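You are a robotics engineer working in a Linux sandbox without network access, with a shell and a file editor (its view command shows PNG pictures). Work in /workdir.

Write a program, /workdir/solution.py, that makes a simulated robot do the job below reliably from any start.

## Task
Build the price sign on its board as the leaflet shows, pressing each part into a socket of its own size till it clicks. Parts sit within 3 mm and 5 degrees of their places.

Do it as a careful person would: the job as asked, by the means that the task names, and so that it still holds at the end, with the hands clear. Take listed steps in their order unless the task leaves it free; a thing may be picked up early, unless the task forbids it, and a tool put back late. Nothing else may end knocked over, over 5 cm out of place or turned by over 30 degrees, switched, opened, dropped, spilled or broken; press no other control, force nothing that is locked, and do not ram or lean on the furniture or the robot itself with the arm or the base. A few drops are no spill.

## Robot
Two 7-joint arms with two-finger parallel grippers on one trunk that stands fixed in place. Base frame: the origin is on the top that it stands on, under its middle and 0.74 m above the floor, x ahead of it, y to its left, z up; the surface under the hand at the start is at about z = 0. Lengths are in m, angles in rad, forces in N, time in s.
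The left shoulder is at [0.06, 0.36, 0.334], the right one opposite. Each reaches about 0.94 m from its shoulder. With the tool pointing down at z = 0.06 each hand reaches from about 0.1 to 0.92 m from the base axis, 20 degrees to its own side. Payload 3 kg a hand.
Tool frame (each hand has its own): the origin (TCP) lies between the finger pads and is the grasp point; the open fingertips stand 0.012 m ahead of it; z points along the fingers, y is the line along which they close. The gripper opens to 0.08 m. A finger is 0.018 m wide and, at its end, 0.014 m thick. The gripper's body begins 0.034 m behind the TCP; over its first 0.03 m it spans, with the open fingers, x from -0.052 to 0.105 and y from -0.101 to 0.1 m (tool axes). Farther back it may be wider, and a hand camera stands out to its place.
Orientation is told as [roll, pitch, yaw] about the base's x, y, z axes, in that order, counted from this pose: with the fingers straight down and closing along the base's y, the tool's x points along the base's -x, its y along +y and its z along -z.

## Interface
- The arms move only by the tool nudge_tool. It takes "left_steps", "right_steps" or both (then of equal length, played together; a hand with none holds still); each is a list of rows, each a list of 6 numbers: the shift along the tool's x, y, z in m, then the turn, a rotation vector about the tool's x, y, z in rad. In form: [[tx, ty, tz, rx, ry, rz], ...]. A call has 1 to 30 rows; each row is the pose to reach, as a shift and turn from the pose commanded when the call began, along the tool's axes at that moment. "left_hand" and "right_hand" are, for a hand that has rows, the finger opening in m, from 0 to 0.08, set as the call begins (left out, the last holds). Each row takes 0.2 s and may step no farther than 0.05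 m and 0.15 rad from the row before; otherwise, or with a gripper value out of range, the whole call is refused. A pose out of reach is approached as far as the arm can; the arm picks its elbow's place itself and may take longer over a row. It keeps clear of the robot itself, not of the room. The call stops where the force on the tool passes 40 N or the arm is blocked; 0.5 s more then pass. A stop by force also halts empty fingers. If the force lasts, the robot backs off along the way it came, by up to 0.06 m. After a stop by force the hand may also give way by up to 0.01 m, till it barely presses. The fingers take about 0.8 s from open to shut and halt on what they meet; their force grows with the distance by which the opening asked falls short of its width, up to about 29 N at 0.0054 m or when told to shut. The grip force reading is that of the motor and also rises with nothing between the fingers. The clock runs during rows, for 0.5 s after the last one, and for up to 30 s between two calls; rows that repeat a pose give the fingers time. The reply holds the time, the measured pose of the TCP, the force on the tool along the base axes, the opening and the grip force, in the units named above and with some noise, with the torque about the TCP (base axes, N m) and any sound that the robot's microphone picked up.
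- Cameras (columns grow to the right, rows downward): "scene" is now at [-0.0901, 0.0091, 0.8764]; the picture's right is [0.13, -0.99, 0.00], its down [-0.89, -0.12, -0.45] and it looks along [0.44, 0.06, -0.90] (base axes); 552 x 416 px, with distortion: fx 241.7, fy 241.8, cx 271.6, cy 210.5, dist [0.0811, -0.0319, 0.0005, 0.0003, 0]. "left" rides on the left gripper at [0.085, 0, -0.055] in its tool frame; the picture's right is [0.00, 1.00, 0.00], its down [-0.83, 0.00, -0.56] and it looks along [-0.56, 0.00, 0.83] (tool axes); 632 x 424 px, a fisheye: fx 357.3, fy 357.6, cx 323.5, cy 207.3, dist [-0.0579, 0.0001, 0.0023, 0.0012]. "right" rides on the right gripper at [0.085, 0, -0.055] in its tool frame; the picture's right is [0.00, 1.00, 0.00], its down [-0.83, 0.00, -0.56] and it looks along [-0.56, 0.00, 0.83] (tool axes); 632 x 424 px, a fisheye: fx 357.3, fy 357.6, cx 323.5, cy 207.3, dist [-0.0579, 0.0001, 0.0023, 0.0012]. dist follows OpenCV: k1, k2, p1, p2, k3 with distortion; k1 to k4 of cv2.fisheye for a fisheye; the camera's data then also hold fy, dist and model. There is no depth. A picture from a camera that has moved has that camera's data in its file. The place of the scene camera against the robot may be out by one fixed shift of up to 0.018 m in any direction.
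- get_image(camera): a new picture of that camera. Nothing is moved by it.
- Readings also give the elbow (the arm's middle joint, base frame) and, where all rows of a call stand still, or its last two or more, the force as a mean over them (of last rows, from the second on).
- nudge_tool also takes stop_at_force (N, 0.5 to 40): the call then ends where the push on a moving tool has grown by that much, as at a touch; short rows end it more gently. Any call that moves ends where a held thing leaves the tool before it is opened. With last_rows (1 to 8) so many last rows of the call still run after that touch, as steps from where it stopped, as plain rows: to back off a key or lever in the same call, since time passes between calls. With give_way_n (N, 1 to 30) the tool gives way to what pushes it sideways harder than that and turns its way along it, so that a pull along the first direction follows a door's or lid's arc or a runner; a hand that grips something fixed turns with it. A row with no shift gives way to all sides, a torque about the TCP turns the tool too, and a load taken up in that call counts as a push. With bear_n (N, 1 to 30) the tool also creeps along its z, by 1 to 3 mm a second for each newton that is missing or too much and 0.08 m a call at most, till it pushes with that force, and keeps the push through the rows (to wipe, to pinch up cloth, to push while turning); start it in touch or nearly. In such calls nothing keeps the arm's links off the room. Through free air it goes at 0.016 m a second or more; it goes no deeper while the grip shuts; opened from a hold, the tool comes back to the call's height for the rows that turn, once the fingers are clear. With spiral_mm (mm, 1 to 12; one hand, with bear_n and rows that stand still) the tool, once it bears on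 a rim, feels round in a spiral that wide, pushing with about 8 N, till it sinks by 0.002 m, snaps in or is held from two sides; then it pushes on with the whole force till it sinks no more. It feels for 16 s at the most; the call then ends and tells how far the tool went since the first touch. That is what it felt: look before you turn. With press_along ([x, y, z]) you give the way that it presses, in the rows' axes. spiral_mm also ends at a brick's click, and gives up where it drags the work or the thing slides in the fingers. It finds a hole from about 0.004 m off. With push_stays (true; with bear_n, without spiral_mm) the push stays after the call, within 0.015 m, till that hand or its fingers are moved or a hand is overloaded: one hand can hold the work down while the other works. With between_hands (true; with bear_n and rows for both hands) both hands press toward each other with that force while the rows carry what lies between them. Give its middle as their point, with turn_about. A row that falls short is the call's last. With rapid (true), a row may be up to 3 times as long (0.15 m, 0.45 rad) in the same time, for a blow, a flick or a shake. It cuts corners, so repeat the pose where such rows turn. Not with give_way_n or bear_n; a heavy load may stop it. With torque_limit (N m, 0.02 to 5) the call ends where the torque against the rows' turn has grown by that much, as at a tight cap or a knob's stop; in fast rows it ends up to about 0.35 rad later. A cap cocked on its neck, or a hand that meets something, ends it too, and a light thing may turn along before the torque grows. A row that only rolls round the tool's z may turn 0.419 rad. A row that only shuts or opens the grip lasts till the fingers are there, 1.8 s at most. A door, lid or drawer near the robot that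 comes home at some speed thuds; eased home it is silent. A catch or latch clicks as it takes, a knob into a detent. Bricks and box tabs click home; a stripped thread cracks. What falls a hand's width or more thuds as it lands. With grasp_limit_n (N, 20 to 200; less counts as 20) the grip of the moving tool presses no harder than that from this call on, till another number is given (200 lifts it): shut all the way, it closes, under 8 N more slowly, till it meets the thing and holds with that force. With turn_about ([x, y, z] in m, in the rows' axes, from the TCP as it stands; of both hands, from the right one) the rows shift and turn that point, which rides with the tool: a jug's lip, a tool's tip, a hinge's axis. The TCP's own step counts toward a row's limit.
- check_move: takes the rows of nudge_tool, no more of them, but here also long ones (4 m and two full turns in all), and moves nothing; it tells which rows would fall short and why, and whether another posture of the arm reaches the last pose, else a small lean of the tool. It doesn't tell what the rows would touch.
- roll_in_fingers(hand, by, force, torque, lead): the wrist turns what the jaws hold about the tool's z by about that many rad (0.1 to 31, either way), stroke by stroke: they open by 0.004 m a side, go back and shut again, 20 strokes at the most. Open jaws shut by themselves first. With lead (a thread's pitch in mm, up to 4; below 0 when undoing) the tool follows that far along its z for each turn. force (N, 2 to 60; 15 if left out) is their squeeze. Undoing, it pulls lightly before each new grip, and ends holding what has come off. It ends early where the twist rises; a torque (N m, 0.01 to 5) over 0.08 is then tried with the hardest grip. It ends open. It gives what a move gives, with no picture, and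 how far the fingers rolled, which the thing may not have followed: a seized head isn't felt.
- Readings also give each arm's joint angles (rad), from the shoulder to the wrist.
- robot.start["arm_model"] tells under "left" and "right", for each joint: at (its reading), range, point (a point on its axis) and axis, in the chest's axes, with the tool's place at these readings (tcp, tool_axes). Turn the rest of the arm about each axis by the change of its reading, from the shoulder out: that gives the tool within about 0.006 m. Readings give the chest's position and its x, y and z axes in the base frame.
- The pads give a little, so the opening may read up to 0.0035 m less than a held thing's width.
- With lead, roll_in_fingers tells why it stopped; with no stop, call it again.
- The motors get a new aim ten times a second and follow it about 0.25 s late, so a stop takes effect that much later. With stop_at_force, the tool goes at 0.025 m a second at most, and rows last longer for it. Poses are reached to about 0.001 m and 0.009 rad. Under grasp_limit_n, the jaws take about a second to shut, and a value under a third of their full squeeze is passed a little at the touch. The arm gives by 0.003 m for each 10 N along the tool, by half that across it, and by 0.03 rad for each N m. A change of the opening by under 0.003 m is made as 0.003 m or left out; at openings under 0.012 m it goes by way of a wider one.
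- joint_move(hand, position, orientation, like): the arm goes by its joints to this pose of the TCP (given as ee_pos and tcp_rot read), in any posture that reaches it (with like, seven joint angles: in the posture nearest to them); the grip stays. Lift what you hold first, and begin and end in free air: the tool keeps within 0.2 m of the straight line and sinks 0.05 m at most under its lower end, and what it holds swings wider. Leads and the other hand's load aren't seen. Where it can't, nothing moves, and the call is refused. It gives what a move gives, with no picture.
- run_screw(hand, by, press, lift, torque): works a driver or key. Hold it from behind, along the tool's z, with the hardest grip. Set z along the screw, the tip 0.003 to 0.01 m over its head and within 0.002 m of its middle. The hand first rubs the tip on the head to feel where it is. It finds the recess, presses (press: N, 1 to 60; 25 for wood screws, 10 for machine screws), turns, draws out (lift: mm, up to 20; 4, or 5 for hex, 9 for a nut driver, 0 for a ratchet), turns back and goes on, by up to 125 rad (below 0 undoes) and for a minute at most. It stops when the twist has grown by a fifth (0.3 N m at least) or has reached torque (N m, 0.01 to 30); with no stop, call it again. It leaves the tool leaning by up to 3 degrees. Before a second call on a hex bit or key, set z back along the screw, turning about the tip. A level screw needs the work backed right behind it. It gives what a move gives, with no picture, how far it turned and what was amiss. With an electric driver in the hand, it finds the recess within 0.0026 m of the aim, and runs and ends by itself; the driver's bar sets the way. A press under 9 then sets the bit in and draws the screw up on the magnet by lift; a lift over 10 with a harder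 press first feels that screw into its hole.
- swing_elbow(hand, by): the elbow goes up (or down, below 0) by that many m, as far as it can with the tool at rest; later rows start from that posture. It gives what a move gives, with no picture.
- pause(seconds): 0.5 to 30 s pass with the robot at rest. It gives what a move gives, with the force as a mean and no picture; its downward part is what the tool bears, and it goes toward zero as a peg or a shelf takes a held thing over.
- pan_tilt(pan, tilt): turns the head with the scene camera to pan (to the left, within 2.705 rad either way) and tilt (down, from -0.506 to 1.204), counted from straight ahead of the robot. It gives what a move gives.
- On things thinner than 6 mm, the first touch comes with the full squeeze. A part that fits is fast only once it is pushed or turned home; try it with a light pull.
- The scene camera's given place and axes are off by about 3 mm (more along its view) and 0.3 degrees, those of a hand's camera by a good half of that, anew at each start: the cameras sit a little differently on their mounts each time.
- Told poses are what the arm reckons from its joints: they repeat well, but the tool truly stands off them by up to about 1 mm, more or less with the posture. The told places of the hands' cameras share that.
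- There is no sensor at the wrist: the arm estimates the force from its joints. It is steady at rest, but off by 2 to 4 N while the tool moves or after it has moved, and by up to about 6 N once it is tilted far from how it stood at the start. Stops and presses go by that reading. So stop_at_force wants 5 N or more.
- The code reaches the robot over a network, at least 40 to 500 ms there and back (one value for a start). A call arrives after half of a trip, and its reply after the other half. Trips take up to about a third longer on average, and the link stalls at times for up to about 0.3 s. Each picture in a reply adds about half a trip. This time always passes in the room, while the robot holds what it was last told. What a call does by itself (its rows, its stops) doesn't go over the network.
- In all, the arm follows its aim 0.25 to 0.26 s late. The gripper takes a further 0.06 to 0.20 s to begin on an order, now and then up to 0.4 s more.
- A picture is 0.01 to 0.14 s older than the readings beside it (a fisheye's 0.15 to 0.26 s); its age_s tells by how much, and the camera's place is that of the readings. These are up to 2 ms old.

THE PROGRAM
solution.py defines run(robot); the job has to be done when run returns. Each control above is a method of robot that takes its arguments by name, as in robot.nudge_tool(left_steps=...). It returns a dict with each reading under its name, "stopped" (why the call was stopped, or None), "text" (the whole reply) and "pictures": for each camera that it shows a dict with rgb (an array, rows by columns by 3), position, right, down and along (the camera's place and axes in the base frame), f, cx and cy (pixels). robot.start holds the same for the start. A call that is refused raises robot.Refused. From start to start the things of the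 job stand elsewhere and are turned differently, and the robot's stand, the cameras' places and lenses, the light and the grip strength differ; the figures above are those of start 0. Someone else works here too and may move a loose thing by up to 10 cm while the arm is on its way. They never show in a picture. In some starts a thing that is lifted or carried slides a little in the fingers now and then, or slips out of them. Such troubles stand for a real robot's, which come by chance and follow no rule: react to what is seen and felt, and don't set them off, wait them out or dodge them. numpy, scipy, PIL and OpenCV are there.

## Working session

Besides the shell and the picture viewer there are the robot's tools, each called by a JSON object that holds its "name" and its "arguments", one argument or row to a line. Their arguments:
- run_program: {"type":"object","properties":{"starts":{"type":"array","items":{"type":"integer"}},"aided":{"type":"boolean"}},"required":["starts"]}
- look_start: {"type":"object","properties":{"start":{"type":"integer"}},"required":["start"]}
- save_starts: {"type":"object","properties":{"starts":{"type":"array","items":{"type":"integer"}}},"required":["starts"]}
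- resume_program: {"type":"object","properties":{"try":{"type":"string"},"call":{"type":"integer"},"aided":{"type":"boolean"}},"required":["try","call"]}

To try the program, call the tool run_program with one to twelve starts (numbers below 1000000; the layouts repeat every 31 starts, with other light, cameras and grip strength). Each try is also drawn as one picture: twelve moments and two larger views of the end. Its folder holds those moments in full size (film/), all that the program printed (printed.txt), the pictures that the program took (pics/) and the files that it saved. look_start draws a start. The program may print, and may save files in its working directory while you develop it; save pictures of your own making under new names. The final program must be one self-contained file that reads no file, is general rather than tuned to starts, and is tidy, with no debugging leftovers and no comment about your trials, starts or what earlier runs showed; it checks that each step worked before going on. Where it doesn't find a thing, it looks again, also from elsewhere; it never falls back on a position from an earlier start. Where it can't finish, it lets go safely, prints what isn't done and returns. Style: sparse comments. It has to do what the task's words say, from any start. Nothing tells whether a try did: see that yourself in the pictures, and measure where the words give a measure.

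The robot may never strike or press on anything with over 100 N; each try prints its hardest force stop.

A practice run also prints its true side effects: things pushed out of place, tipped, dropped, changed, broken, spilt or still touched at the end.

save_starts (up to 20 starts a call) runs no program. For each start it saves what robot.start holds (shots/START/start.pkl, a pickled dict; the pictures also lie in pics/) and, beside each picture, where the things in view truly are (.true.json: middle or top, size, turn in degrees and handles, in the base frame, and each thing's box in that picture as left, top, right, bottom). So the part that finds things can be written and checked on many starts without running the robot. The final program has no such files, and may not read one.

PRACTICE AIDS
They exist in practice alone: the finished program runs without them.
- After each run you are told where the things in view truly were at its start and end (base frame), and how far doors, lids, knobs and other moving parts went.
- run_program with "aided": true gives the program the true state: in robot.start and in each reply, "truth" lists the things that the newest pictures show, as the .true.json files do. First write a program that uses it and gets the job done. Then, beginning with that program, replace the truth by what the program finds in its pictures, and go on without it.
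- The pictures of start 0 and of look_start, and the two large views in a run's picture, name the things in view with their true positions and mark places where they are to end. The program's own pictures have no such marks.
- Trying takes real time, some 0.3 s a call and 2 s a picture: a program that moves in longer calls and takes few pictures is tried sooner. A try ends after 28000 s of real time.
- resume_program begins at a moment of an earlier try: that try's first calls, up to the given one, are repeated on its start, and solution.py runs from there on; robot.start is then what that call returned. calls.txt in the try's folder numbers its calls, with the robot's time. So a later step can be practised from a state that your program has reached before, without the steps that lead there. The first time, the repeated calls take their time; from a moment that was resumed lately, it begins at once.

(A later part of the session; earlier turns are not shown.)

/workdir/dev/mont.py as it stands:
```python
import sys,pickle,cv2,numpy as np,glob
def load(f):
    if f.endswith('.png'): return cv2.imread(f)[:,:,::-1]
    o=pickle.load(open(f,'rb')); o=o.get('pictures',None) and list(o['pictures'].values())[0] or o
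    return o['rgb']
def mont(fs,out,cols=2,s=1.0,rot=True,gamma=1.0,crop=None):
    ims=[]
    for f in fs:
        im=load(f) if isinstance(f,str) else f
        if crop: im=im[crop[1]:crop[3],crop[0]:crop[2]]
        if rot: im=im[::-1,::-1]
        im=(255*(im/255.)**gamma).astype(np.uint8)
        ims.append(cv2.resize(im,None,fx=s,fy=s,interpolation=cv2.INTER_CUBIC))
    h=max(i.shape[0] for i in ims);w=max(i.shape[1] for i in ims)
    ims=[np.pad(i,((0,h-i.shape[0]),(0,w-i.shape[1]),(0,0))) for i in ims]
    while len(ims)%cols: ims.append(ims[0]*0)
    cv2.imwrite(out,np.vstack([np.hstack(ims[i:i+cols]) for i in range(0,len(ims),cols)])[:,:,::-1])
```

```bash
cd /workdir && ls runs | tail -12; ls runs/024_start30 | head -20; for s in 12 5 26 30 17 28; do echo "== $s"; cut -c1-110 runs/024_start$s/printed.txt | uniq -c | head -40; done; cat dev/logged.py dev/debug.py dev/show.py dev/pics.py
```

```text
022_start16
022_start26
022_start5
022_start7
022_start9
023_start16
024_start12
024_start17
024_start26
024_start28
024_start30
024_start5
calls.txt
film
film.png
log.txt
pics
printed.txt
solution.py
v0004_look.pkl
v0006_look.pkl
v0008_look.pkl
v0010_look.pkl
v0013_look.pkl
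v0015_look.pkl
v0017_look.pkl
v0019_look.pkl
v0023_come_over.pkl
v0034_hand_over.pkl
v0043_sight.pkl
v0046_sight.pkl
v0051_confirm.pkl
== 12
      1 Trying again: the long green bar lies otherwise than it seemed
     11 Trying again: no hand gets at the long green bar
      1 Trying again: the yellow dot is not where it was
      1 Not done: 1 x long green bar
== 5
      2 Trying again: the fingers missed the short green bar
      1 The sign is built.
== 26
      1 Trying again: the short red bar is not where it was
      1 Trying again: the long red bar slipped out
      1 The sign is built.
== 30
      1 Trying again: the long red bar slipped out
      2 Trying again: no long red bar was found
      1 Trying again: the fingers missed the fallen long red bar
      4 Trying again: no long red bar was found
      1 Trying again: the visor slipped out
      1 Trying again: no hand gets at the visor
      2 Trying again: the fingers missed the fallen visor
      1 Trying again: no hand gets at the visor
      5 Trying again: the fingers missed the fallen visor
      1 Trying again: the visor is not where it was
      2 Trying again: no hand gets at the visor
      1 Not done: 1 x visor
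== 17
      1 Trying again: the long red bar lies otherwise than it seemed
      1 The sign is built.
== 28
      1 Trying again: the blue driver is not where it was
     11 Trying again: the blue driver lies otherwise than it seemed
      1 Trying again: the visor slipped out
     10 Trying again: the fingers missed the fallen visor
      1 Not done: 1 x blue driver, 1 x visor


import pickle, time
np.set_printoptions(precision=2, suppress=True, linewidth=190)
class Logged:
    def __init__(s, robot):
        s.truth = None
        s.r, s.start, s.Refused, s.n, s.t0, s.log = robot, robot.start, robot.Refused, 0, time.time(), open('log.txt', 'w', buffering=1)
    def __getattr__(s, name):
        def call(**a):
            side = a.get('hand') or a.get('camera') or ('left' if 'left_steps' in a else 'right')
            brief = {k: (f'{len(v)} rows to {np.array(v[-1]) * 1e3}' if k.endswith('steps') else np.round(Chain(side).convert(v), 2).tolist() if k == 'like' else np.round(v, 4).tolist() if k in ('position', 'orientation') else v) for k, v in a.items()}
            try: o = getattr(s.r, name)(**a)
            except s.Refused as e:
                print('REFUSED', name, brief, e, file=s.log); raise
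            s.n += 1
            if o.get('truth') is not None: s.truth = o['truth']
            ex = [l for l in o['text'].split('\n') if not l.startswith(('time', 'left_', 'right_', 'chest', 'head', 'left joints', 'right joints', 'taken', 'truth'))]
            more = '' if 'time' not in o or side == 'scene' else f"t={o['time']:.1f} p={np.array(o[side + '_ee_pos']) * 1e3} q={Chain(side).convert(o[side + '_joint angles'])} F={o[side + '_force']} w={o[side + '_gripper_width']} g={o[side + '_finger_force']}"
            print(s.n, f'[{time.time() - s.t0:.0f}]', name, brief, '->', more, o['stopped'] or '', *ex, file=s.log)
            return o
        return call


import traceback
_view, _n = Arm.view, [0]
def LOG(*a): print('   #', *a, file=ROBOT.log)
def view(self):
    v = _view(self); tag = sys._getframe(1).f_code.co_name
    pickle.dump(dict(truth=ROBOT.truth, pic=v.pic, T=v.T, tool=self.T, side=self.side, q={a.side: a.q for a in (self, self.other)},
                     tools={a.side: a.T for a in (self, self.other)}, opening={a.side: a.opening for a in (self, self.other)},
                     load={a.side: a.load and (KINDS.index(a.load.kind), a.load.T) for a in (self, self.other)}, board=JOB.bench.board,
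                     seated=[(KINDS.index(k), S) for k, S in JOB.bench.seated], leaflet=JOB.bench.leaflet), open(f'v{ROBOT.n:04d}_{tag}.pkl', 'wb'))
    return v
import sys
Arm.view = view
def wrap(owner, name, show):
    f = getattr(owner, name) if not isinstance(owner, dict) else owner[name]
    def g(*a, **k):
        t = time.process_time()
        try: r = f(*a, **k)
        except Trouble as e:
            LOG(name, 'TROUBLE', e.args); raise
        s = show(r, *a, **k)
        if s is not None: LOG(name, f'({time.process_time() - t:.1f}s)', s)
        return r
    if isinstance(owner, dict): owner[name] = g
    else: setattr(owner, name, g)
def mm(T): return untwist(T) * 1e3
def pp(p): return f'{p.kind.name}/{p.kind.attitude(p.T)} {middle(p) * 1e3} {np.degrees(np.arctan2(p.T[1, 0], p.T[0, 0])):.0f} s={p.score:.2f}'
wrap(Bench, 'note', lambda r, *a, **k: '; '.join(pp(p) for p in r) + f' | loose {len(a[0].loose)} strays {len(a[0].strays)}')
wrap(Bench, 'find_board', lambda r, b, *a: f'{r} {None if b.board is None else mm(b.board)}')
wrap(Bench, 'fit_board', lambda r, b, v, T, *a, **k: None if 'reaches' in k else f'{r.score:.2f} n={r.count} {mm(inv(T) @ r.T)}')
wrap(globals(), 'locate', lambda r, v, kind, T, *a: f'{r.score:.2f} n={r.count} {mm(inv(T) @ r.T)}')
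wrap(Job, 'choose', lambda r, *a: f'==== {r.arm.side} cost {r.cost:.2f} {pp(r.part)} spot {None if r.spot is None else mm(r.spot)}')
wrap(Job, 'seating_grips', lambda r, j, arm, *a: f'{arm.side} {[round(float(g.cost), 2) for g in r[::2]]}' if sys._getframe(3).f_code.co_name == 'mount' or sys._getframe(2).f_code.co_name == 'mount' else None)
wrap(Job, 'roomier_board', lambda r, *a: f'{r}')
wrap(Job, 'shift_board', lambda r, j, *a: f'{r} {j.board_shift * 1e3}')
wrap(Job, 'rescue', lambda r, *a: 'done')
wrap(Job, 'set_down', lambda r, *a: 'done')
wrap(Job, 'hand_over', lambda r, *a: 'done')
wrap(Job, 'insert', lambda r, *a: 'done')
wrap(Job, 'pick', lambda r, *a: 'done')
wrap(Job, 'go', lambda r, *a: None)
wrap(Bench, 'find_askew', lambda r, *a: f'{r and pp(r)}')
wrap(Arm, 'bear', lambda r, a, *x, **k: f'clicked {a.clicked}')
wrap(Job, 'meetings', lambda r, *a: f'{r and r.cost.min()}')
wrap(Job, 'proud', lambda r, *a: f'{r if r is None else round(r * 1e3, 2)}')
wrap(Job, 'mount', lambda r, *a: 'ok')
wrap(Job, 'survey', lambda r, j: f'{[(a.calibrated, mm(inv(LENS) @ a.mount)) for a in j.arms]} leaflet {mm(j.bench.leaflet)} ' + str([len([p for p in j.bench.loose if p.kind is k]) for k in KINDS]))
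_init = Job.__init__
def init(self, robot):
    global JOB
    JOB = self; _init(self, robot)
Job.__init__ = init
_run = run
def run(robot):
    global ROBOT
    ROBOT = Logged(robot)
    try: _run(ROBOT)
    except Exception:
        traceback.print_exc(file=ROBOT.log); raise
import sys,re
f=sys.argv[1]; pat=sys.argv[2]; b=int(sys.argv[3]) if len(sys.argv)>3 else 0; a=int(sys.argv[4]) if len(sys.argv)>4 else 0
L=[re.sub(r' +',' ',re.sub(r'stops so far: \d+, the hardest at \d+ N','',l.rstrip())) for l in open(f'/workdir/runs/{f}/log.txt')]
L=[re.sub(r"'orientation': \[[^\]]*\]|'press_along': \[[^\]]*\]|'hand': |'position': |_tool",'',l) for l in L]
if re.fullmatch(r'\d+-\d+',pat):
    lo,hi=map(int,pat.split('-')); n=0
    for l in L:
        m=re.match(r'(\d+) \[',l); n=int(m[1]) if m else n
        if lo<=n<=hi: print(l[:420])
else:
    last=-9
    for i,l in enumerate(L):
        if re.search(pat,l):
            if i-b>last+1 and (a or b): print('--')
            for j in range(max(i-b,last+1),min(i+a+1,len(L))): print(L[j][:420]); last=j
from common import *
ims=[]
for a in sys.argv[1:]:
    if '_' in a: run=a; continue
    v,d=dview(vfile(run,int(a))); im=(255*(v.rgb/255)**0.8).astype(np.uint8).copy(); cv2.putText(im,a,(5,20),0,0.7,(255,255,0),2); ims.append(im)
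n=3 if len(ims)>4 else 2
while len(ims)%n: ims.append(ims[0]*0)
cv2.imwrite('/workdir/dev/m0.png',np.vstack([np.hstack(ims[i:i+n]) for i in range(0,len(ims),n)])[...,::-1])
```

```bash
cd /workdir && cat dev/common.py
```

```text
import pickle,sys,glob,json,time
def use(*names):
    exec(compile(''.join(open(f'/workdir/src/{n}.py').read() for n in names),'src','exec'),globals())
import os
use(*sorted(f[:-3] for f in os.listdir('/workdir/src') if f.endswith('.py')))
np.set_printoptions(precision=2,suppress=True,linewidth=170)
def toolpose(o,side): return pose(o[side+'_ee_pos'],Rotation.from_euler('xyz',o[side+'_tcp_rot']).as_matrix()@DOWN)
def snapview(f):
    o=pickle.load(open(f,'rb')); side=list(o['pictures'])[0]; return View(o['pictures'][side]),o,side
def overlay(v,items,s=3,pad=25,gamma=0.6,whole=False):
    pts=[]
    for shape,T,others in items:
        P,n,c=outline(v,shape,T,others); pts.append(v.project(apply(T,P)))
    pts=np.vstack(pts); lo=np.maximum(pts.min(0)-pad,0).astype(int); hi=np.minimum(pts.max(0)+pad,v.size).astype(int)
    if whole: lo,hi=np.array([0,0]),v.size
    im=(255*(v.rgb[lo[1]:hi[1],lo[0]:hi[0]]/255)**gamma).astype(np.uint8); im=cv2.resize(im,None,fx=s,fy=s,interpolation=cv2.INTER_CUBIC)
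    for p in pts: cv2.circle(im,tuple((((p-lo+0.5)*s-0.5)*16).astype(int)),16,(255,255,0),-1,cv2.LINE_AA,4)
    return im
from mont import mont
def draw(v,solids,s=1.5,im=None,col=(255,0,0)):
    if im is None: im=cv2.resize((255*(v.rgb/255)**0.6).astype(np.uint8),None,fx=s,fy=s,interpolation=cv2.INTER_CUBIC)
    for so in solids:
        for a,b,_,_ in so.edges():
            P=np.linspace(a,b,20); ok=(unit(P-v.eye)@v.T[:3,2])>0.3
            if ok.sum()>1: cv2.polylines(im,[((v.project(P[ok])+0.5)*s).astype(np.int32)],False,col,1)
    return im
def loadview(f):
    d=pickle.load(open(f,'rb')); return View(d['pic'],d['T'])
def surveyview(f):
    d=pickle.load(open(f,'rb')); so=[];B=[]
    for side,q in d['q'].items():
        c=Chain(side); own=side==d['side']; T=d['tool'] if own else c.tool(q)
        so+=[s.moved(T) for s in fingers(0.08)+PALM+([] if own else STALK)]; B.append(np.c_[c.balls(q)[0],RADIUS][FRAME<(6 if own else 8)])
    return View(d['pic'],d['T'],so,np.vstack(B))
def truth(n):
    tr=[]
    for f in glob.glob(f'/workdir/shots/{n%31}/pics/*.true.json'):
        for t in json.load(open(f))['things']:
            if not any(np.allclose(t['centre'],u['centre']) for u in tr): tr.append(t)
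    return tr
def heading(T): return np.arctan2(T[1,0],T[0,0])
def dview(f):
    d=pickle.load(open(f,'rb')); so=[];B=[]
    for side,q in d['q'].items():
        c=Chain(side); own=side==d['side']; T=d['tools'][side]
        so+=[s.moved(T) for s in fingers(d['opening'][side])+PALM+([] if own else STALK)]; B.append(np.c_[c.balls(q)[0],RADIUS][FRAME<(6 if own else 8)])
    return View(d['pic'],d['T'],so,np.vstack(B)),d
def vfile(run,n): return glob.glob(f'/workdir/runs/{run}/v{n:04d}_*.pkl')[0]
def bench_of(d):
    b=Bench(); b.board,b.leaflet=d['board'],d['leaflet']; b.stands=[prism(STAND,'y',(-228,228),'white').moved(b.leaflet)]
    for k,S in d['seated']: b.seat(KINDS[k],[s for s in KINDS[k].sockets if np.allclose(s,S)][0])
    return b
def pp(p): return f'{p.kind.name}/{p.kind.attitude(p.T)} {middle(p) * 1e3} {np.degrees(np.arctan2(p.T[1, 0], p.T[0, 0])):.0f} s={p.score:.2f}'
```

```bash
cd /workdir && python3 dev/show.py 024_start30 'slipped' 4 1 | cut -c1-330; python3 dev/show.py 024_start30 975-992 | cut -c1-330
```

```text
--
 # pick (0.8s) done
 # meetings (0.2s) 3.4822983270772707
151 [457] joint_move {'left', [0.4372, 0.3491, 0.1027], 'like': [1.52, 0.62, -1.4, -2.63, 0.94, 2.31, 1.74], } -> t=251.2 p=[436.8 348.8 102.4] q=[ 1.51 0.6 -1.4 -2.63 0.93 2.32 1.75] F=[0.7, 0.5, -0.3] w=0.0471 g=43.9
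152 [460] joint_move {'left', [0.3656, 0.3067, 0.1251], 'like': [1.67, 1.14, -1.29, -2.53, 0.41, 1.9, 1.98], } -> t=252.5 p=[416.6 345.8 97. ] q=[ 1.56 0.76 -1.37 -2.6 0.78 2.21 1.82] F=[-0.4, 1.7, 1.1] w=0.0 g=34.0 stopped (left hand): the held thing left the tool; the commanded pose is now the measured one stopped (left hand):
 # go TROUBLE ('the long red bar slipped out', array([0.42, 0.35, 0. ]))
 # hand_over TROUBLE ('the long red bar slipped out', array([0.42, 0.35, 0. ]))
 # mount TROUBLE ('the long red bar slipped out', array([0.42, 0.35, 0. ]))
153 [463] joint_move {'right', [0.5462, -0.2614, 0.407], 'like': [0.2, -0.2, 0.0, -2.1, 0.0, 1.9, -0.52], } -> t=255.9 p=[ 546.4 -261.7 407. ] q=[ 0.2 -0.2 -0. -2.1 0. 1.9 -0.52] F=[0.2, 1.6, -0.7] w=0.0201 g=0.1
--
937 [2330] joint_move {'right', [0.3758, 0.0585, 0.0971], 'like': [1.36, 0.37, -0.41, -2.31, 0.3, 2.63, -0.88], } -> t=1531.6 p=[376.1 57.7 97.4] q=[ 1.31 0.36 -0.36 -2.31 0.25 2.64 -0.85] F=[-1.0, 2.1, 0.3] w=0.0034 g=43.6 
938 [2331] get_image {'camera': 'right'} ->
 # fit_board (0.4s) 0.79 n=839 [ 1. 0.8 -0.71 0.78 -2.8 -2.87]
939 [2333] nudge {'right_steps': '1 rows to [ 0.35 -0.29 20.81 -3.17 -0.64 2.35]'} -> t=1533.5 p=[376.7 57.3 76.7] q=[ 1.27 0.41 -0.32 -2.3 0.29 2.67 -0.88] F=[-1.0, -0.8, -0.5] w=0.0 g=34.5 stopped in row 1 (right hand): the held thing left the tool; the commanded pose is now the measured one stopped in row 1 (right hand): the 
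 # insert TROUBLE ('the visor slipped out', array([0.38, 0.06, 0. ]))
 # mount TROUBLE ('the visor slipped out', array([0.38, 0.06, 0. ]))
940 [2334] joint_move {'right', [0.4204, -0.2869, 0.3883], 'like': [0.2, -0.6, 0.0, -2.5, 0.0, 1.9, -0.88], } -> t=1534.5 p=[376.8 57.1 76.6] q=[ 1.27 0.41 -0.32 -2.3 0.29 2.67 -0.88] F=[0.8, 1.0, 1.9] w=0.0 g=33.6 stopped (right hand): the held thing left the tool; the commanded pose is now the measured one stopped (right hand)
975 [2395] nudge {'left_steps': '5 rows to [0. 0. 0. 0. 0. 0.]', 'left_hand': 0.0} -> t=1596.7 p=[439.2 316. 149.8] q=[-0.74 -0.11 0.79 -2.73 -0.8 2.46 0.71] F=[-2.5, 1.9, 1.7] w=0.0034 g=43.3 
976 [2397] nudge {'right_steps': '3 rows to [0. 0. 0. 0. 0. 0.]', 'right_hand': 0.08} -> t=1598.8 p=[440.3 292.6 124.6] q=[ 0.18 1.22 0.87 -1.72 -0.84 3.32 -0.34] F=[-1.1, 0.7, 1.1] w=0.08 g=0.1 
977 [2398] nudge {'left_steps': '2 rows to [ 0. -0. -40. 0. 0. 0.]'} -> t=1599.8 p=[438.7 337.3 183.5] q=[-0.64 -0.24 0.77 -2.73 -0.57 2.41 0.56] F=[-1.5, 1.7, 0.0] w=0.0034 g=44.4 
 # hand_over (0.5s) done
978 [2403] joint_move {'right', [0.298, -0.2467, 0.1543], 'like': [0.01, -0.4, 0.75, -2.93, -0.2, 2.25, 0.53], } -> t=1603.7 p=[ 297.5 -247.1 154.5] q=[ 0.03 -0.4 0.73 -2.93 -0.21 2.26 0.53] F=[-1.7, 3.9, 2.4] w=0.08 g=0.0 
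979 [2405] joint_move {'right', [0.4303, -0.5122, 0.2724], 'like': [-0.69, -0.3, 0.36, -2.52, -0.1, 2.08, 0.09], } -> t=1605.6 p=[ 429.6 -513. 272.4] q=[-0.68 -0.3 0.35 -2.52 -0.11 2.08 0.1 ] F=[0.8, 3.1, 0.2] w=0.08 g=0.2 
980 [2407] joint_move {'right', [0.1443, -0.8489, 0.407], 'like': [-1.4, -0.2, 0.0, -2.1, 0.0, 1.9, -0.34], } -> t=1608.2 p=[ 145.9 -848.8 407.2] q=[-1.35 -0.2 -0.04 -2.1 -0.01 1.9 -0.33] F=[-1.3, 1.0, 1.2] w=0.08 g=0.0 
981 [2410] joint_move {'left', [0.33, -0.1026, 0.1], 'like': [-1.24, 0.36, 0.19, -2.27, -0.14, 2.62, 0.62], } -> t=1610.2 p=[ 329.7 -102.8 100.4] q=[-1.23 0.36 0.17 -2.27 -0.12 2.62 0.61] F=[0.3, 2.1, -0.1] w=0.0034 g=43.4 
982 [2411] get_image {'camera': 'left'} ->
 # locate (0.0s) 0.98 n=164 [-0.31 0.07 -0.17 0.41 -0.58 2.59]
983 [2412] joint_move {'left', [0.3773, 0.0589, 0.0957], 'like': [-1.03, 0.18, 0.25, -2.6, -0.12, 2.77, 0.88], } -> t=1611.8 p=[377.3 59. 95.6] q=[-1.01 0.18 0.23 -2.6 -0.12 2.77 0.88] F=[-0.5, 0.4, 1.0] w=0.0034 g=43.9 
984 [2414] get_image {'camera': 'left'} ->
 # fit_board (0.3s) 0.74 n=677 [-0.38 -1.62 -0.83 2.5 -1.08 8.11]
985 [2415] nudge {'left_steps': '1 rows to [ 0.69 -1.13 20.59 -5.4 -2.59 -5.41]'} -> t=1613.1 p=[377.3 59.2 91.2] q=[-1. 0.19 0.22 -2.6 -0.13 2.79 0.89] F=[-0.1, 1.2, 1.0] w=0.0034 g=43.8 stopped in row 1 (left hand): the force on the tool passed its limit at 40 N (the readings are from after the stop); the commanded pose is now
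986 [2417] nudge {'left_steps': '2 rows to [ 0.63 -1.24 31.18 -0.42 2.42 -7.41]', 'stop_at_force': 12} -> t=1614.1 p=[377.5 59. 91.2] q=[-1. 0.19 0.22 -2.6 -0.12 2.79 0.89] F=[-0.7, 1.2, 0.8] w=0.0034 g=44.6 stopped in row 1 (left hand): the force on the tool changed by as much as was asked; the commanded pose now lies on the ro
987 [2418] get_image {'camera': 'left'} ->
 # fit_board (0.3s) 0.75 n=701 [-0.04 0.22 -1.25 0.83 -7.14 -1.28]
988 [2420] nudge {'left_steps': '2 rows to [ -0.12 0. -40. 0. 0. 0. ]'} -> t=1615.5 p=[377.4 58.5 131.1] q=[-1.01 0.07 0.24 -2.61 -0.04 2.68 0.83] F=[-0.2, 2.2, -1.7] w=0.0034 g=44.2 
989 [2422] joint_move {'left', [0.33, -0.1026, 0.1], 'like': [-1.11, 0.36, 0.06, -2.27, -0.05, 2.63, 0.56], } -> t=1617.2 p=[ 329.5 -103. 100.1] q=[-1.09 0.36 0.04 -2.28 -0.03 2.63 0.55] F=[-0.5, 2.5, 0.6] w=0.0034 g=44.0 
990 [2423] get_image {'camera': 'left'} ->
 # locate (0.0s) 0.98 n=164 [0.03 0.03 0.07 1.03 0.12 0.08]
991 [2425] joint_move {'left', [0.4025, 0.1683, 0.0956], 'like': [-0.72, 0.08, 0.2, -2.75, -0.05, 2.83, 1.07], } -> t=1619.1 p=[402.6 168.7 95.6] q=[-0.68 0.08 0.17 -2.75 -0.04 2.82 1.07] F=[-0.6, -0.2, -0.1] w=0.0034 g=44.0 
992 [2426] get_image {'camera': 'left'} ->
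 # fit_board (0.4s) 0.81 n=890 [ 0.46 0.01 -0.92 -2.09 -2.33 -2.08]
```

```bash
cd /workdir && python3 dev/show.py 024_start26 674-692 | cut -c1-380; echo; python3 dev/show.py 024_start30 815-822 | cut -c1-380
```

```text
674 [1706] joint_move {'right', [0.2378, -0.0964, 0.084], 'like': [0.76, -0.02, 0.23, -2.97, 0.03, 2.95, 0.66], } -> t=1172.0 p=[238. -96.5 83.8] q=[ 0.86 -0.02 0.12 -2.97 0.02 2.95 0.66] F=[3.2, 1.1, -1.4] w=0.0132 g=34.2
675 [1709] get_image {'camera': 'right'} ->
 # fit_board (0.5s) 0.86 n=755 [ 0.05 0.7 -0.66 1.1 2.11 2.53]
 # locate (0.0s) 0.97 n=28 [-1.73 0. 0.94 0.14 -2.43 0.04]
676 [1712] nudge {'right_steps': '1 rows to [-0.05 0.77 20.54 2. 0. -3.57]'} -> t=1173.7 p=[237.6 -95.7 63.6] q=[ 0.86 0.07 0.1 -2.96 -0.06 3.03 0.72] F=[2.6, 0.1, -1.6] w=0.0132 g=34.4
677 [1715] nudge {'right_steps': '1 rows to [-0.23 -0.07 15.33 0. -2. -0.57]', 'stop_at_force': 12} -> t=1175.0 p=[238. -96.5 47.6] q=[ 0.93 0.15 0.01 -2.94 -0.14 3.09 0.78] F=[1.8, 1.4, -1.5] w=0.0132 g=33.9
678 [1716] get_image {'camera': 'right'} ->
 # fit_board (0.4s) 0.80 n=574 [ 0.14 -0.07 -0.67 -0.4 0.83 -1.22]
 # locate (0.0s) 0.97 n=28 [-1.75 0.01 0.96 0.3 -2.51 0.21]
679 [1719] nudge {'right_steps': '1 rows to [-0.09 0.74 1.73 -2. 3. 0.65]'} -> t=1176.6 p=[238. -95.3 47. ] q=[ 0.93 0.15 0.01 -2.94 -0.14 3.09 0.78] F=[2.0, 0.7, -1.6] w=0.0132 g=34.1
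680 [1727] nudge {'right_steps': '3 rows to [0. 0. 0. 0. 0. 0.]', 'spiral_mm': 3, 'bear_n': 25, } -> t=1179.9 p=[238.8 -95.7 36.2] q=[ 0.92 0.21 0.02 -2.92 -0.14 3.13 0.78] F=[2.2, 1.8, -0.7] w=0.0132 g=34.3 stopped in row 3 (right hand): the force on the tool passed its limit at 40 N (the readings are from after the stop); the commanded pose is now the measured one the right t
 # bear (0.0s) clicked False
681 [1730] nudge {'right_steps': '1 rows to [-0.01 0. 7. 0. 0. 0. ]', 'stop_at_force': 22} -> t=1181.1 p=[239. -95.6 36.5] q=[ 0.92 0.21 0.01 -2.92 -0.14 3.13 0.78] F=[2.3, 1.1, -1.8] w=0.0132 g=33.7 stopped in row 1 (right hand): the force on the tool changed by as much as was asked; the commanded pose now lies on the row's line, as far along as the tool got stopped in row 1 (
682 [1732] nudge {'right_steps': '3 rows to [0. 0. 0. 0. 0. 0.]', 'right_hand': 0.02} -> t=1182.6 p=[238.9 -95.7 36.1] q=[ 0.92 0.21 0.01 -2.92 -0.14 3.13 0.78] F=[1.8, 1.2, -2.5] w=0.0204 g=0.1 
683 [1732] nudge {'right_steps': '2 rows to [ 0.09 0. -45. 0. 0. 0. ]'} -> t=1183.7 p=[239.1 -95.8 81.3] q=[ 0.81 -0.01 0.16 -2.97 0.02 2.96 0.67] F=[2.0, 1.5, -2.2] w=0.0204 g=0.1 
684 [1734] get_image {'camera': 'right'} ->
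 # fit_board (0.5s) 0.87 n=798 [-0.27 -0.02 -0.53 1.02 1.61 0.16]
 # proud (0.5s) 0.57
685 [1736] nudge {'right_steps': '3 rows to [0. 0. 0. 0. 0. 0.]', 'right_hand': 0.0} -> t=1186.2 p=[239.1 -95.7 81. ] q=[ 0.81 -0.01 0.16 -2.96 0.01 2.96 0.67] F=[1.7, 1.4, -2.2] w=0.0 g=24.5 
686 [1736] nudge {'right_steps': '1 rows to [ 1.14 0.32 23. -1. -2. 0.65]'} -> t=1187.1 p=[238. -95.3 58.1] q=[ 0.83 0.1 0.12 -2.95 -0.12 3.05 0.76] F=[2.3, 0.8, -1.5] w=0.0 g=24.9 
687 [1738] nudge {'right_steps': '10 rows to [ 0.21 -0.39 18.1 -1. -2. 0.65]', 'stop_at_force': 24} -> t=1189.6 p=[238.1 -95.8 48.3] q=[ 0.86 0.15 0.07 -2.94 -0.16 3.09 0.79] F=[2.8, 1.1, -1.6] w=0.0 g=0.1 stopped in row 10 (right hand): the force on the tool passed its limit at 40 N (the readings are from after the stop); the commanded pose is now the measured one heard: snap 
688 [1739] nudge {'right_steps': '2 rows to [ -0.92 -0.29 -33. -2. -1. -0. ]'} -> t=1190.7 p=[238.9 -96.1 80.6] q=[ 0.78 -0.01 0.21 -2.97 0.03 2.97 0.66] F=[2.0, 1.3, -2.8] w=0.0 g=0.0 
689 [1741] get_image {'camera': 'right'} ->
 # fit_board (0.5s) 0.86 n=789 [-0.26 0.05 -0.76 0.04 1.95 0.41]
 # proud (0.5s) -0.79
 # insert (2.4s) done
 # mount (3.9s) ok
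 # seating_grips (0.0s) left [0.55]
 # seating_grips (0.0s) right [0.34]
 # choose (0.1s) ==== left cost 0.89 visor/0 [ 341.65 -202.4 5.67] 16 s=0.67 spot None
690 [1744] joint_move {'right', [0.5462, -0.4586, 0.407], 'like': [-0.2, -0.2, 0.0, -2.1, 0.0, 1.9, 0.66], } -> t=1194.9 p=[ 547.1 -457.7 406.8] q=[-0.18 -0.2 -0.01 -2.1 -0. 1.9 0.66] F=[2.7, 1.2, -2.3] w=0.0 g=0.0 
691 [1746] joint_move {'left', [0.2447, 0.0796, 0.1863], 'like': [0.46, 0.95, -1.53, -2.33, 0.65, 1.41, 0.73], } -> t=1197.8 p=[244.9 79.7 186.4] q=[ 0.45 0.92 -1.52 -2.33 0.63 1.43 0.75] F=[1.7, 1.1, -0.5] w=0.0221 g=0.1 
692 [1748] joint_move {'left', [0.3378, -0.1888, 0.0716], 'like': [-0.48, 0.82, -0.71, -1.77, 0.66, 2.14, -0.21], } -> t=1200.2 p=[ 337.5 -189.4 72.1] q=[-0.5 0.81 -0.69 -1.77 0.64 2.15 -0.2 ] F=[1.0, 1.3, 2.0] w=0.0221 g=0.1 

815 [2110] nudge {'right_steps': '1 rows to [-0.66 -1.41 20.52 -5.13 10.03 3.47]'} -> t=1339.6 p=[266.3 37.6 64.1] q=[-0.1 0.65 1.05 -2.46 -1.12 2.5 -1.29] F=[0.5, 0.4, 1.0] w=0.0109 g=43.7
816 [2112] nudge {'right_steps': '1 rows to [ 0.07 0.58 15.52 1.82 0.01 5.46]', 'stop_at_force': 12} -> t=1340.8 p=[265.5 36.6 48.2] q=[-0.06 0.68 0.99 -2.45 -1.17 2.52 -1.25] F=[0.8, 0.4, 1.8] w=0.0109 g=43.8
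817 [2114] get_image {'camera': 'right'} ->
 # fit_board (0.3s) 0.81 n=553 [-0.05 -0.43 0. 2.06 0.39 -0.79]
 # locate (0.0s) 0.93 n=68 [ 0.42 0.01 0.27 0.88 -5.96 -0.15]
818 [2116] nudge {'right_steps': '1 rows to [ 0.25 -0.46 2.27 1.03 -3.92 -2.92]'} -> t=1342.0 p=[266.3 36.6 46.1] q=[-0.05 0.69 0.98 -2.44 -1.18 2.52 -1.25] F=[0.9, 2.1, 1.5] w=0.0109 g=43.6
819 [2118] nudge {'right_steps': '3 rows to [0. 0. 0. 0. 0. 0.]', 'spiral_mm': 3, 'bear_n': 25, } -> t=1343.2 p=[266.1 37.1 43.1] q=[-0.04 0.69 0.97 -2.44 -1.19 2.52 -1.23] F=[-1.3, 0.5, 3.4] w=0.0109 g=44.2 stopped in row 3 (right hand): the force on the tool passed its limit at 40 N (the readings are from after the stop); the commanded pose is now the measured one stopped in 
 # bear (0.0s) clicked False
820 [2120] nudge {'right_steps': '2 rows to [ 0.64 0.2 -39.99 0. 0. 0. ]'} -> t=1344.2 p=[265.3 37.1 82.2] q=[-0.15 0.61 1.12 -2.48 -1.06 2.49 -1.32] F=[-0.1, 1.3, -0.9] w=0.0109 g=44.2 
821 [2123] joint_move {'right', [0.2653, 0.081, 0.0836], 'like': [-0.01, 0.65, 1.05, -2.36, -1.0, 2.45, -1.33], } -> t=1345.4 p=[265.4 81.1 84.1] q=[-0.03 0.68 1.08 -2.35 -1.02 2.43 -1.32] F=[0.1, 0.0, 1.6] w=0.0109 g=43.8 
822 [2124] get_image {'camera': 'right'} ->
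 # fit_board (0.4s) 0.86 n=731 [-0.05 0.33 -0.23 2.01 -1.88 0.84]
 # locate (0.0s) 0.79 n=66 [-0.2 -0.03 -0.14 -0.88 -6.34 -0.6 ]
```

```bash
cd /workdir && ls runs/024_start30/v09[3-9]* runs/024_start30/v1* | xargs -n1 basename | tr '\n' ' '; python3 dev/show.py 024_start30 940-962 | cut -c1-300; cd dev; export OMP_NUM_THREADS=1; python3 pics.py 024_start30 938 984 817 992
```

```text
v0936_inspect_load.pkl v0938_sight.pkl v0946_look.pkl v0948_come_over.pkl v0957_set_down.pkl v0963_come_over.pkl v0972_hand_over.pkl v0982_inspect_load.pkl v0984_sight.pkl v0987_sight.pkl v0990_inspect_load.pkl v0992_sight.pkl v0995_sight.pkl v1000_confirm.pkl v1004_look.pkl v1006_look.pkl v1008_look.pkl v1010_look.pkl v1012_look.pkl v1014_look.pkl v1016_look.pkl v1018_look.pkl v1020_look.pkl v1029_look.pkl v1031_look.pkl v1040_look.pkl v1042_look.pkl v1044_look.pkl v1046_look.pkl v1048_look.pkl v1050_look.pkl v1052_look.pkl v1063_set_down.pkl v1066_look.pkl v1068_look.pkl v1070_look.pkl v1072_look.pkl v1074_look.pkl v1076_look.pkl v1078_look.pkl v1091_look.pkl v1093_look.pkl v1104_look.pkl v1106_look.pkl v1120_set_down.pkl v1122_look.pkl v1124_look.pkl v1135_look.pkl v1137_look.pkl v1147_look.pkl v1149_look.pkl v1160_look.pkl v1164_come_over.pkl v1167_look.pkl v1169_look.pkl 940 [2334] joint_move {'right', [0.4204, -0.2869, 0.3883], 'like': [0.2, -0.6, 0.0, -2.5, 0.0, 1.9, -0.88], } -> t=1534.5 p=[376.8 57.1 76.6] q=[ 1.27 0.41 -0.32 -2.3 0.29 2.67 -0.88] F=[0.8, 1.0, 1.9] w=0.0 g=33.6 stopped (right hand): the held thing left the tool; the commanded pose is now the mea
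941 [2335] joint_move {'right', [0.3763, 0.0568, 0.0766], 'like': [1.27, 0.41, -0.32, -2.3, 0.29, 2.67, -0.88], } -> t=1536.1 p=[376.8 56.5 76.6] q=[ 1.27 0.41 -0.32 -2.3 0.29 2.67 -0.88] F=[0.7, 2.0, 1.0] w=0.0 g=34.1 
942 [2337] joint_move {'right', [0.4848, -0.1785, 0.1764], 'like': [0.44, 0.1, -0.05, -2.34, 0.04, 2.21, -0.75], } -> t=1538.3 p=[ 484.7 -178.9 176.4] q=[ 0.41 0.1 -0.02 -2.35 0.04 2.22 -0.75] F=[0.2, 1.6, 0.4] w=0.0 g=34.2 
943 [2340] joint_move {'right', [0.4695, -0.6401, 0.407], 'like': [-0.6, -0.2, 0.0, -2.1, 0.0, 1.9, -0.88], } -> t=1541.5 p=[ 470.4 -640. 407. ] q=[-0.56 -0.2 -0.03 -2.1 -0.01 1.9 -0.87] F=[0.7, 2.9, 1.0] w=0.0 g=33.9 
944 [2342] joint_move {'left', [0.5454, 0.4407, 0.2789], 'like': [0.5, 0.05, -0.3, -2.11, -0.09, 1.89, 0.09], } -> t=1544.3 p=[544.9 442.2 279. ] q=[ 0.57 0.05 -0.37 -2.11 -0.08 1.88 0.08] F=[-0.1, 2.0, -0.3] w=0.08 g=0.1 
945 [2343] joint_move {'left', [0.4161, 0.0573, 0.1867], 'like': [0.0, 0.3, -0.61, -2.12, -0.18, 1.87, -0.53], } -> t=1545.9 p=[414.3 57.9 186.9] q=[-0.01 0.29 -0.6 -2.13 -0.18 1.87 -0.53] F=[0.6, 3.0, -0.7] w=0.08 g=0.0 
946 [2344] get_image {'camera': 'left'} ->
 # fit_board (0.5s) 0.74 n=1094 [-0.12 -0.59 0.42 3.93 -3.37 -0.24]
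 # note (0.2s) | loose 2 strays 15
 # seating_grips (0.1s) left [0.23]
 # seating_grips (0.0s) right [0.29]
 # choose (0.5s) ==== left cost 4.76 visor/0 [205.7 367.42 5.67] 85 s=0.93 spot [ 341.32 288.71 9.37 800.89 1933.52 1617.99]
947 [2349] joint_move {'left', [0.2833, 0.3606, 0.0717], 'like': [0.39, 0.29, -0.39, -2.63, 0.16, 1.95, -0.08], } -> t=1549.7 p=[283.9 360.3 71.7] q=[ 0.34 0.28 -0.35 -2.62 0.14 1.95 -0.07] F=[2.4, 3.8, -0.5] w=0.08 g=0.0 
948 [2350] get_image {'camera': 'left'} ->
 # note (0.2s) visor/0 [206.29 366.92 5.67] 85 s=0.83 | loose 2 strays 15
949 [2352] nudge {'left_steps': '3 rows to [-0.04 -0.41 56.63 -0.28 -0.01 3.94]'} -> t=1551.2 p=[238.1 363.8 37.9] q=[ 0.34 0.34 -0.31 -2.74 0.2 2.11 -0.11] F=[3.3, 2.6, 0.4] w=0.08 g=0.1 
950 [2353] nudge {'left_steps': '2 rows to [-0.47 0.3 34.61 -2.09 -2.01 4.52]', 'stop_at_force': 12} -> t=1553.2 p=[210.8 366.5 17.4] q=[ 0.33 0.39 -0.28 -2.79 0.25 2.22 -0.13] F=[3.3, 2.5, 0.5] w=0.08 g=0.1 
951 [2354] nudge {'left_steps': '5 rows to [0. 0. 0. 0. 0. 0.]', 'left_hand': 0.0} -> t=1554.9 p=[211. 366.4 17.4] q=[ 0.33 0.39 -0.28 -2.79 0.25 2.22 -0.13] F=[3.5, 2.5, 0.6] w=0.0747 g=44.4 
952 [2356] nudge {'left_steps': '5 rows to [ -0.24 0.15 -91.14 0.55 -0.05 -8.62]'} -> t=1556.5 p=[282.9 359.4 71.9] q=[ 0.33 0.28 -0.33 -2.63 0.14 1.96 -0.07] F=[1.9, 2.7, -0.9] w=0.0747 g=44.1 
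 # pick (0.3s) done
953 [2357] joint_move {'left', [0.4111, 0.3584, 0.0722], 'like': [0.61, 0.45, -0.37, -2.34, -0.32, 1.93, -0.34], } -> t=1557.9 p=[411.1 358.7 72.1] q=[ 0.57 0.45 -0.34 -2.33 -0.34 1.92 -0.33] F=[-0.4, 2.9, 0.0] w=0.0747 g=44.0 
954 [2361] nudge {'left_steps': '4 rows to [-0.16 -0.33 91.79 1.93 -4. -1.43]', 'stop_at_force': 8} -> t=1562.2 p=[359.7 306.3 17.7] q=[ 0.52 0.52 -0.38 -2.49 -0.41 2.17 -0.29] F=[0.9, 5.2, 1.9] w=0.0747 g=43.9 
955 [2363] nudge {'left_steps': '3 rows to [0. 0. 0. 0. 0. 0.]', 'left_hand': 0.08} -> t=1563.8 p=[359.3 306.2 17.7] q=[ 0.52 0.52 -0.38 -2.49 -0.41 2.17 -0.29] F=[1.2, 4.6, 1.1] w=0.08 g=0.1 
956 [2364] nudge {'left_steps': '4 rows to [ -0. -0. -91.15 0. 0. 0. ]'} -> t=1565.1 p=[410.8 358. 72.6] q=[ 0.56 0.44 -0.33 -2.34 -0.35 1.93 -0.33] F=[-1.1, 3.0, -0.3] w=0.08 g=0.1 
957 [2366] get_image {'camera': 'left'} ->
 # note (0.2s) visor/0 [356.89 302.06 5.67] 135 s=0.79 | loose 2 strays 15
 # set_down (0.3s) done
 # mount (1.2s) ok
 # seating_grips (0.0s) left [0.23]
 # seating_grips (0.0s) right [0.29]
 # choose (0.0s) ==== right cost 1.09 visor/0 [356.89 302.06 5.67] 135 s=0.79 spot None
958 [2368] joint_move {'left', [0.5462, 0.2614, 0.407], 'like': [-0.2, -0.2, 0.0, -2.1, 0.0, 1.9, -0.33], } -> t=1567.7 p=[546. 260.9 407.4] q=[-0.18 -0.2 -0.02 -2.1 -0. 1.9 -0.33] F=[-0.7, 2.5, 0.6] w=0.08 g=0.0 
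959 [2370] joint_move {'right', [0.5195, -0.2202, 0.277], 'like': [0.22, 0.11, 0.33, -2.12, -0.67, 1.69, -0.35], } -> t=1570.3 p=[ 519.8 -219. 276.7] q=[ 0.21 0.12 0.34 -2.12 -0.67 1.68 -0.35] F=[-0.8, -0.1, 1.4] w=0.0 g=33.6 
960 [2371] joint_move {'right', [0.3936, 0.0471, 0.3195], 'like': [0.8, 0.22, 0.33, -1.87, -0.64, 1.54, 0.28], } -> t=1572.2 p=[394.3 47.7 319. ] q=[ 0.8 0.22 0.33 -1.86 -0.64 1.53 0.28] F=[-1.2, 1.2, 4.9] w=0.0 g=34.2 
961 [2373] joint_move {'right', [0.347, 0.292, 0.0716], 'like': [0.8, 1.01, 0.49, -1.27, -0.4, 2.01, 0.53], } -> t=1574.2 p=[347.4 292.5 71.3] q=[ 0.82 1.01 0.47 -1.26 -0.38 2. 0.53] F=[-0.3, 1.6, 0.0] w=0.0 g=34.0 
962 [2374] nudge {'right_steps': '3 rows to [0. 0. 0. 0. 0. 0.]', 'right_hand': 0.08} -> t=1576.8 p=[346.7 292.2 70.9] q=[ 0.82 1. 0.47 -1.27 -0.37 2.01 0.53] F=[0.4, 2.0, -2.5] w=0.08 g=0.1 
```

View /workdir/dev/m0.png

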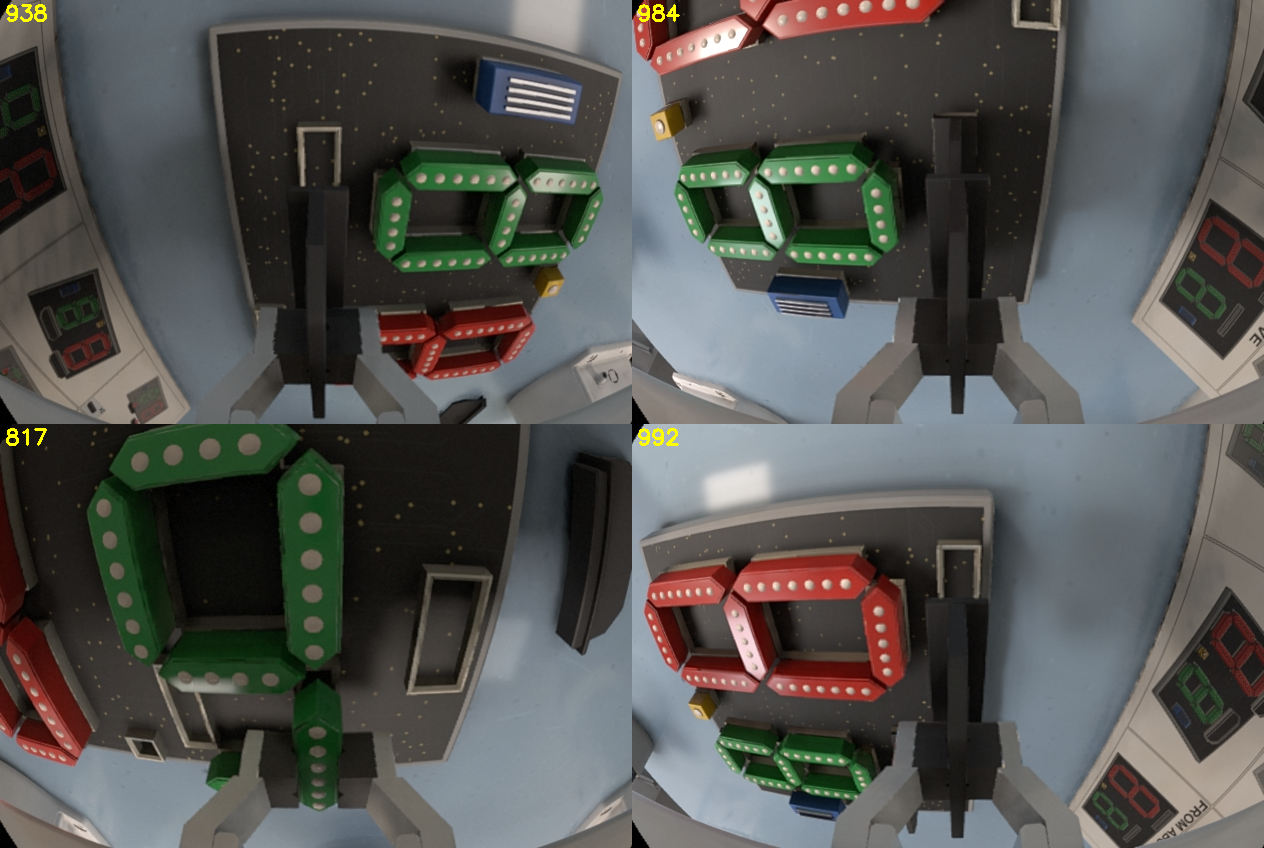

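```bash
cd /workdir && python3 dev/show.py 024_start28 'blue driver' 0 0 | cut -c1-260 | head -24; python3 dev/show.py 024_start28 'visor slipped' 5 0 | cut -c1-250 | head -8; ls runs/024_start28/v* | xargs -n1 basename | tail -75 | tr '\n' ' '
```

```text
 # note (0.8s) long green bar/0 [191.17 215.08 6. ] 107 s=0.82; short green bar/0 [270.66 -52.4 6. ] 58 s=0.79; long green bar/0 [333.35 1.62 6. ] 126 s=0.80; blue driver/1 [177.01 -42.55 11. ] 98 s=0.62 | loose 15 strays 4
 # note (0.7s) short green bar/0 [273.02 -54.18 6. ] 59 s=0.84; long green bar/0 [ 414.99 -173.4 6. ] 164 s=0.86; blue driver/1 [177.34 -42.53 11. ] 99 s=0.68 | loose 18 strays 5
 # note (0.3s) long red bar/0 [245.52 30.42 7. ] -45 s=0.69; blue driver/1 [179.14 -43.07 11. ] 101 s=0.50 | loose 12 strays 5
 # note (0.4s) long red bar/0 [242.6 26.68 7. ] -135 s=0.52; short green bar/0 [273.69 -54.03 6. ] 58 s=0.60; blue driver/1 [178.21 -43.56 11. ] 100 s=0.62 | loose 11 strays 5
 # note (0.4s) short green bar/0 [272.95 -52.66 6. ] 58 s=0.60; long green bar/0 [338.02 -94.93 6. ] 128 s=0.62; blue driver/1 [178.39 -41.11 11. ] 99 s=0.63 | loose 9 strays 5
 # note (0.5s) long green bar/0 [267.76 -1.81 6. ] 90 s=0.79; blue driver/1 [179.13 -42.74 11. ] 99 s=0.45 | loose 5 strays 5
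 # note (0.3s) long green bar/0 [266.56 -1.36 6. ] 90 s=0.60; blue driver/1 [177.58 -41.57 11. ] 99 s=0.69 | loose 5 strays 5
 # choose (0.4s) ==== left cost 3.02 blue driver/1 [177.58 -41.57 11. ] 99 s=0.69 spot [ 180. -61.84 0. 0. 0. 3141.59]
 # pick TROUBLE ('the blue driver is not where it was', array([ 0.18, -0.04, 0.01]))
 # mount TROUBLE ('the blue driver is not where it was', array([ 0.18, -0.04, 0.01]))
 # note (0.5s) blue driver/1 [177.81 -43.23 11. ] 99 s=0.67 | loose 4 strays 6
 # choose (0.4s) ==== left cost 2.91 blue driver/1 [177.81 -43.23 11. ] 99 s=0.67 spot [210. -31.84 0. 0. 0. 785.4 ]
 # note (0.3s) blue driver/0 [179.72 -42.19 9. ] -81 s=0.48 | loose 4 strays 6
 # pick TROUBLE ('the blue driver lies otherwise than it seemed',)
 # mount TROUBLE ('the blue driver lies otherwise than it seemed',)
 # choose (0.0s) ==== left cost 0.74 blue driver/0 [179.72 -42.19 9. ] -81 s=0.48 spot None
 # note (0.2s) blue driver/0 [174.77 -43.32 9. ] 99 s=0.51 | loose 4 strays 6
 # pick TROUBLE ('the blue driver lies otherwise than it seemed',)
 # mount TROUBLE ('the blue driver lies otherwise than it seemed',)
 # choose (0.0s) ==== left cost 1.06 blue driver/0 [174.77 -43.32 9. ] 99 s=0.51 spot None
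 # note (0.2s) blue driver/0 [181. -42. 9.] -81 s=0.52 | loose 4 strays 6
 # pick TROUBLE ('the blue driver lies otherwise than it seemed',)
 # mount TROUBLE ('the blue driver lies otherwise than it seemed',)
 # choose (0.0s) ==== left cost 1.03 blue driver/0 [181. -42. 9.] -81 s=0.52 spot None
--
677 [1755] nudge {'right_steps': '5 rows to [0. 0. 0. 0. 0. 0.]', 'right_hand': 0.0} -> t=1337.8 p=[420.8 -2.1 16.3] q=[ 0.36 0.58 0.36 -2.23 -0.17 2.64 0.84] F=[0.9, -0.8, 1.3] w=0.067 g=42.5
678 [1757] nudge {'right_steps': '3 rows to [ 0.65 0.04 -56.04 -2.56 -0.77 3.11]'} -> t=1339.3 p=[429.8 -2. 72.5] q=[ 0.31 0.45 0.41 -2.24 -0.11 2.52 0.79] F=[0.7, 0.6, -1.2] w=0.067 g=41.6
 # pick (0.9s) done
 # meetings (0.4s) 4.175190056118752
679 [1760] joint_move {'right', [0.5637, 0.1071, 0.2621], 'like': [-0.21, 0.55, 0.95, -2.02, -0.79, 2.86, 0.24], } -> t=1341.9 p=[532.4 87.8 194.4] q=[ 0.05 0.47 0.69 -2.07 -0.75 2.76 0.51] F=[0.4, 0.7, 1.0] w=0.0183 g=0.1 stopped (right hand): the h
 # go TROUBLE ('the visor slipped out', array([0.53, 0.09, 0. ]))
 # hand_over TROUBLE ('the visor slipped out', array([0.53, 0.09, 0. ]))
v0371_sight.pkl v0374_sight.pkl v0379_confirm.pkl v0384_come_over.pkl v0395_hand_over.pkl v0405_sight.pkl v0408_sight.pkl v0413_confirm.pkl v0417_come_over.pkl v0430_hand_over.pkl v0441_sight.pkl v0444_sight.pkl v0449_confirm.pkl v0453_come_over.pkl v0462_hand_over.pkl v0469_sight.pkl v0472_sight.pkl v0478_confirm.pkl v0483_confirm.pkl v0489_come_over.pkl v0499_set_down.pkl v0506_come_over.pkl v0516_hand_over.pkl v0527_sight.pkl v0530_sight.pkl v0535_confirm.pkl v0541_come_over.pkl v0547_look.pkl v0551_come_over.pkl v0555_come_over.pkl v0558_come_over.pkl v0561_come_over.pkl v0564_come_over.pkl v0569_come_over.pkl v0574_come_over.pkl v0578_come_over.pkl v0581_come_over.pkl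 v0584_come_over.pkl v0588_come_over.pkl v0591_come_over.pkl v0601_hand_over.pkl v0612_sight.pkl v0615_sight.pkl v0620_confirm.pkl v0624_come_over.pkl v0634_hand_over.pkl v0643_inspect_load.pkl v0646_sight.pkl v0649_sight.pkl v0654_confirm.pkl v0658_come_over.pkl v0669_set_down.pkl v0674_come_over.pkl v0684_look.pkl v0686_look.pkl v0694_look.pkl v0696_look.pkl v0704_look.pkl v0706_look.pkl v0714_look.pkl v0716_look.pkl v0728_look.pkl v0730_look.pkl v0732_look.pkl v0734_look.pkl v0743_look.pkl v0745_look.pkl v0754_look.pkl v0756_look.pkl v0765_look.pkl v0767_look.pkl v0779_look.pkl v0781_look.pkl v0791_look.pkl v0793_look.pkl 
```

```bash
cd /workdir/dev; export OMP_NUM_THREADS=1; python3 pics.py 024_start28 541 551 555 558 684 686
```

```text
(no output)
```

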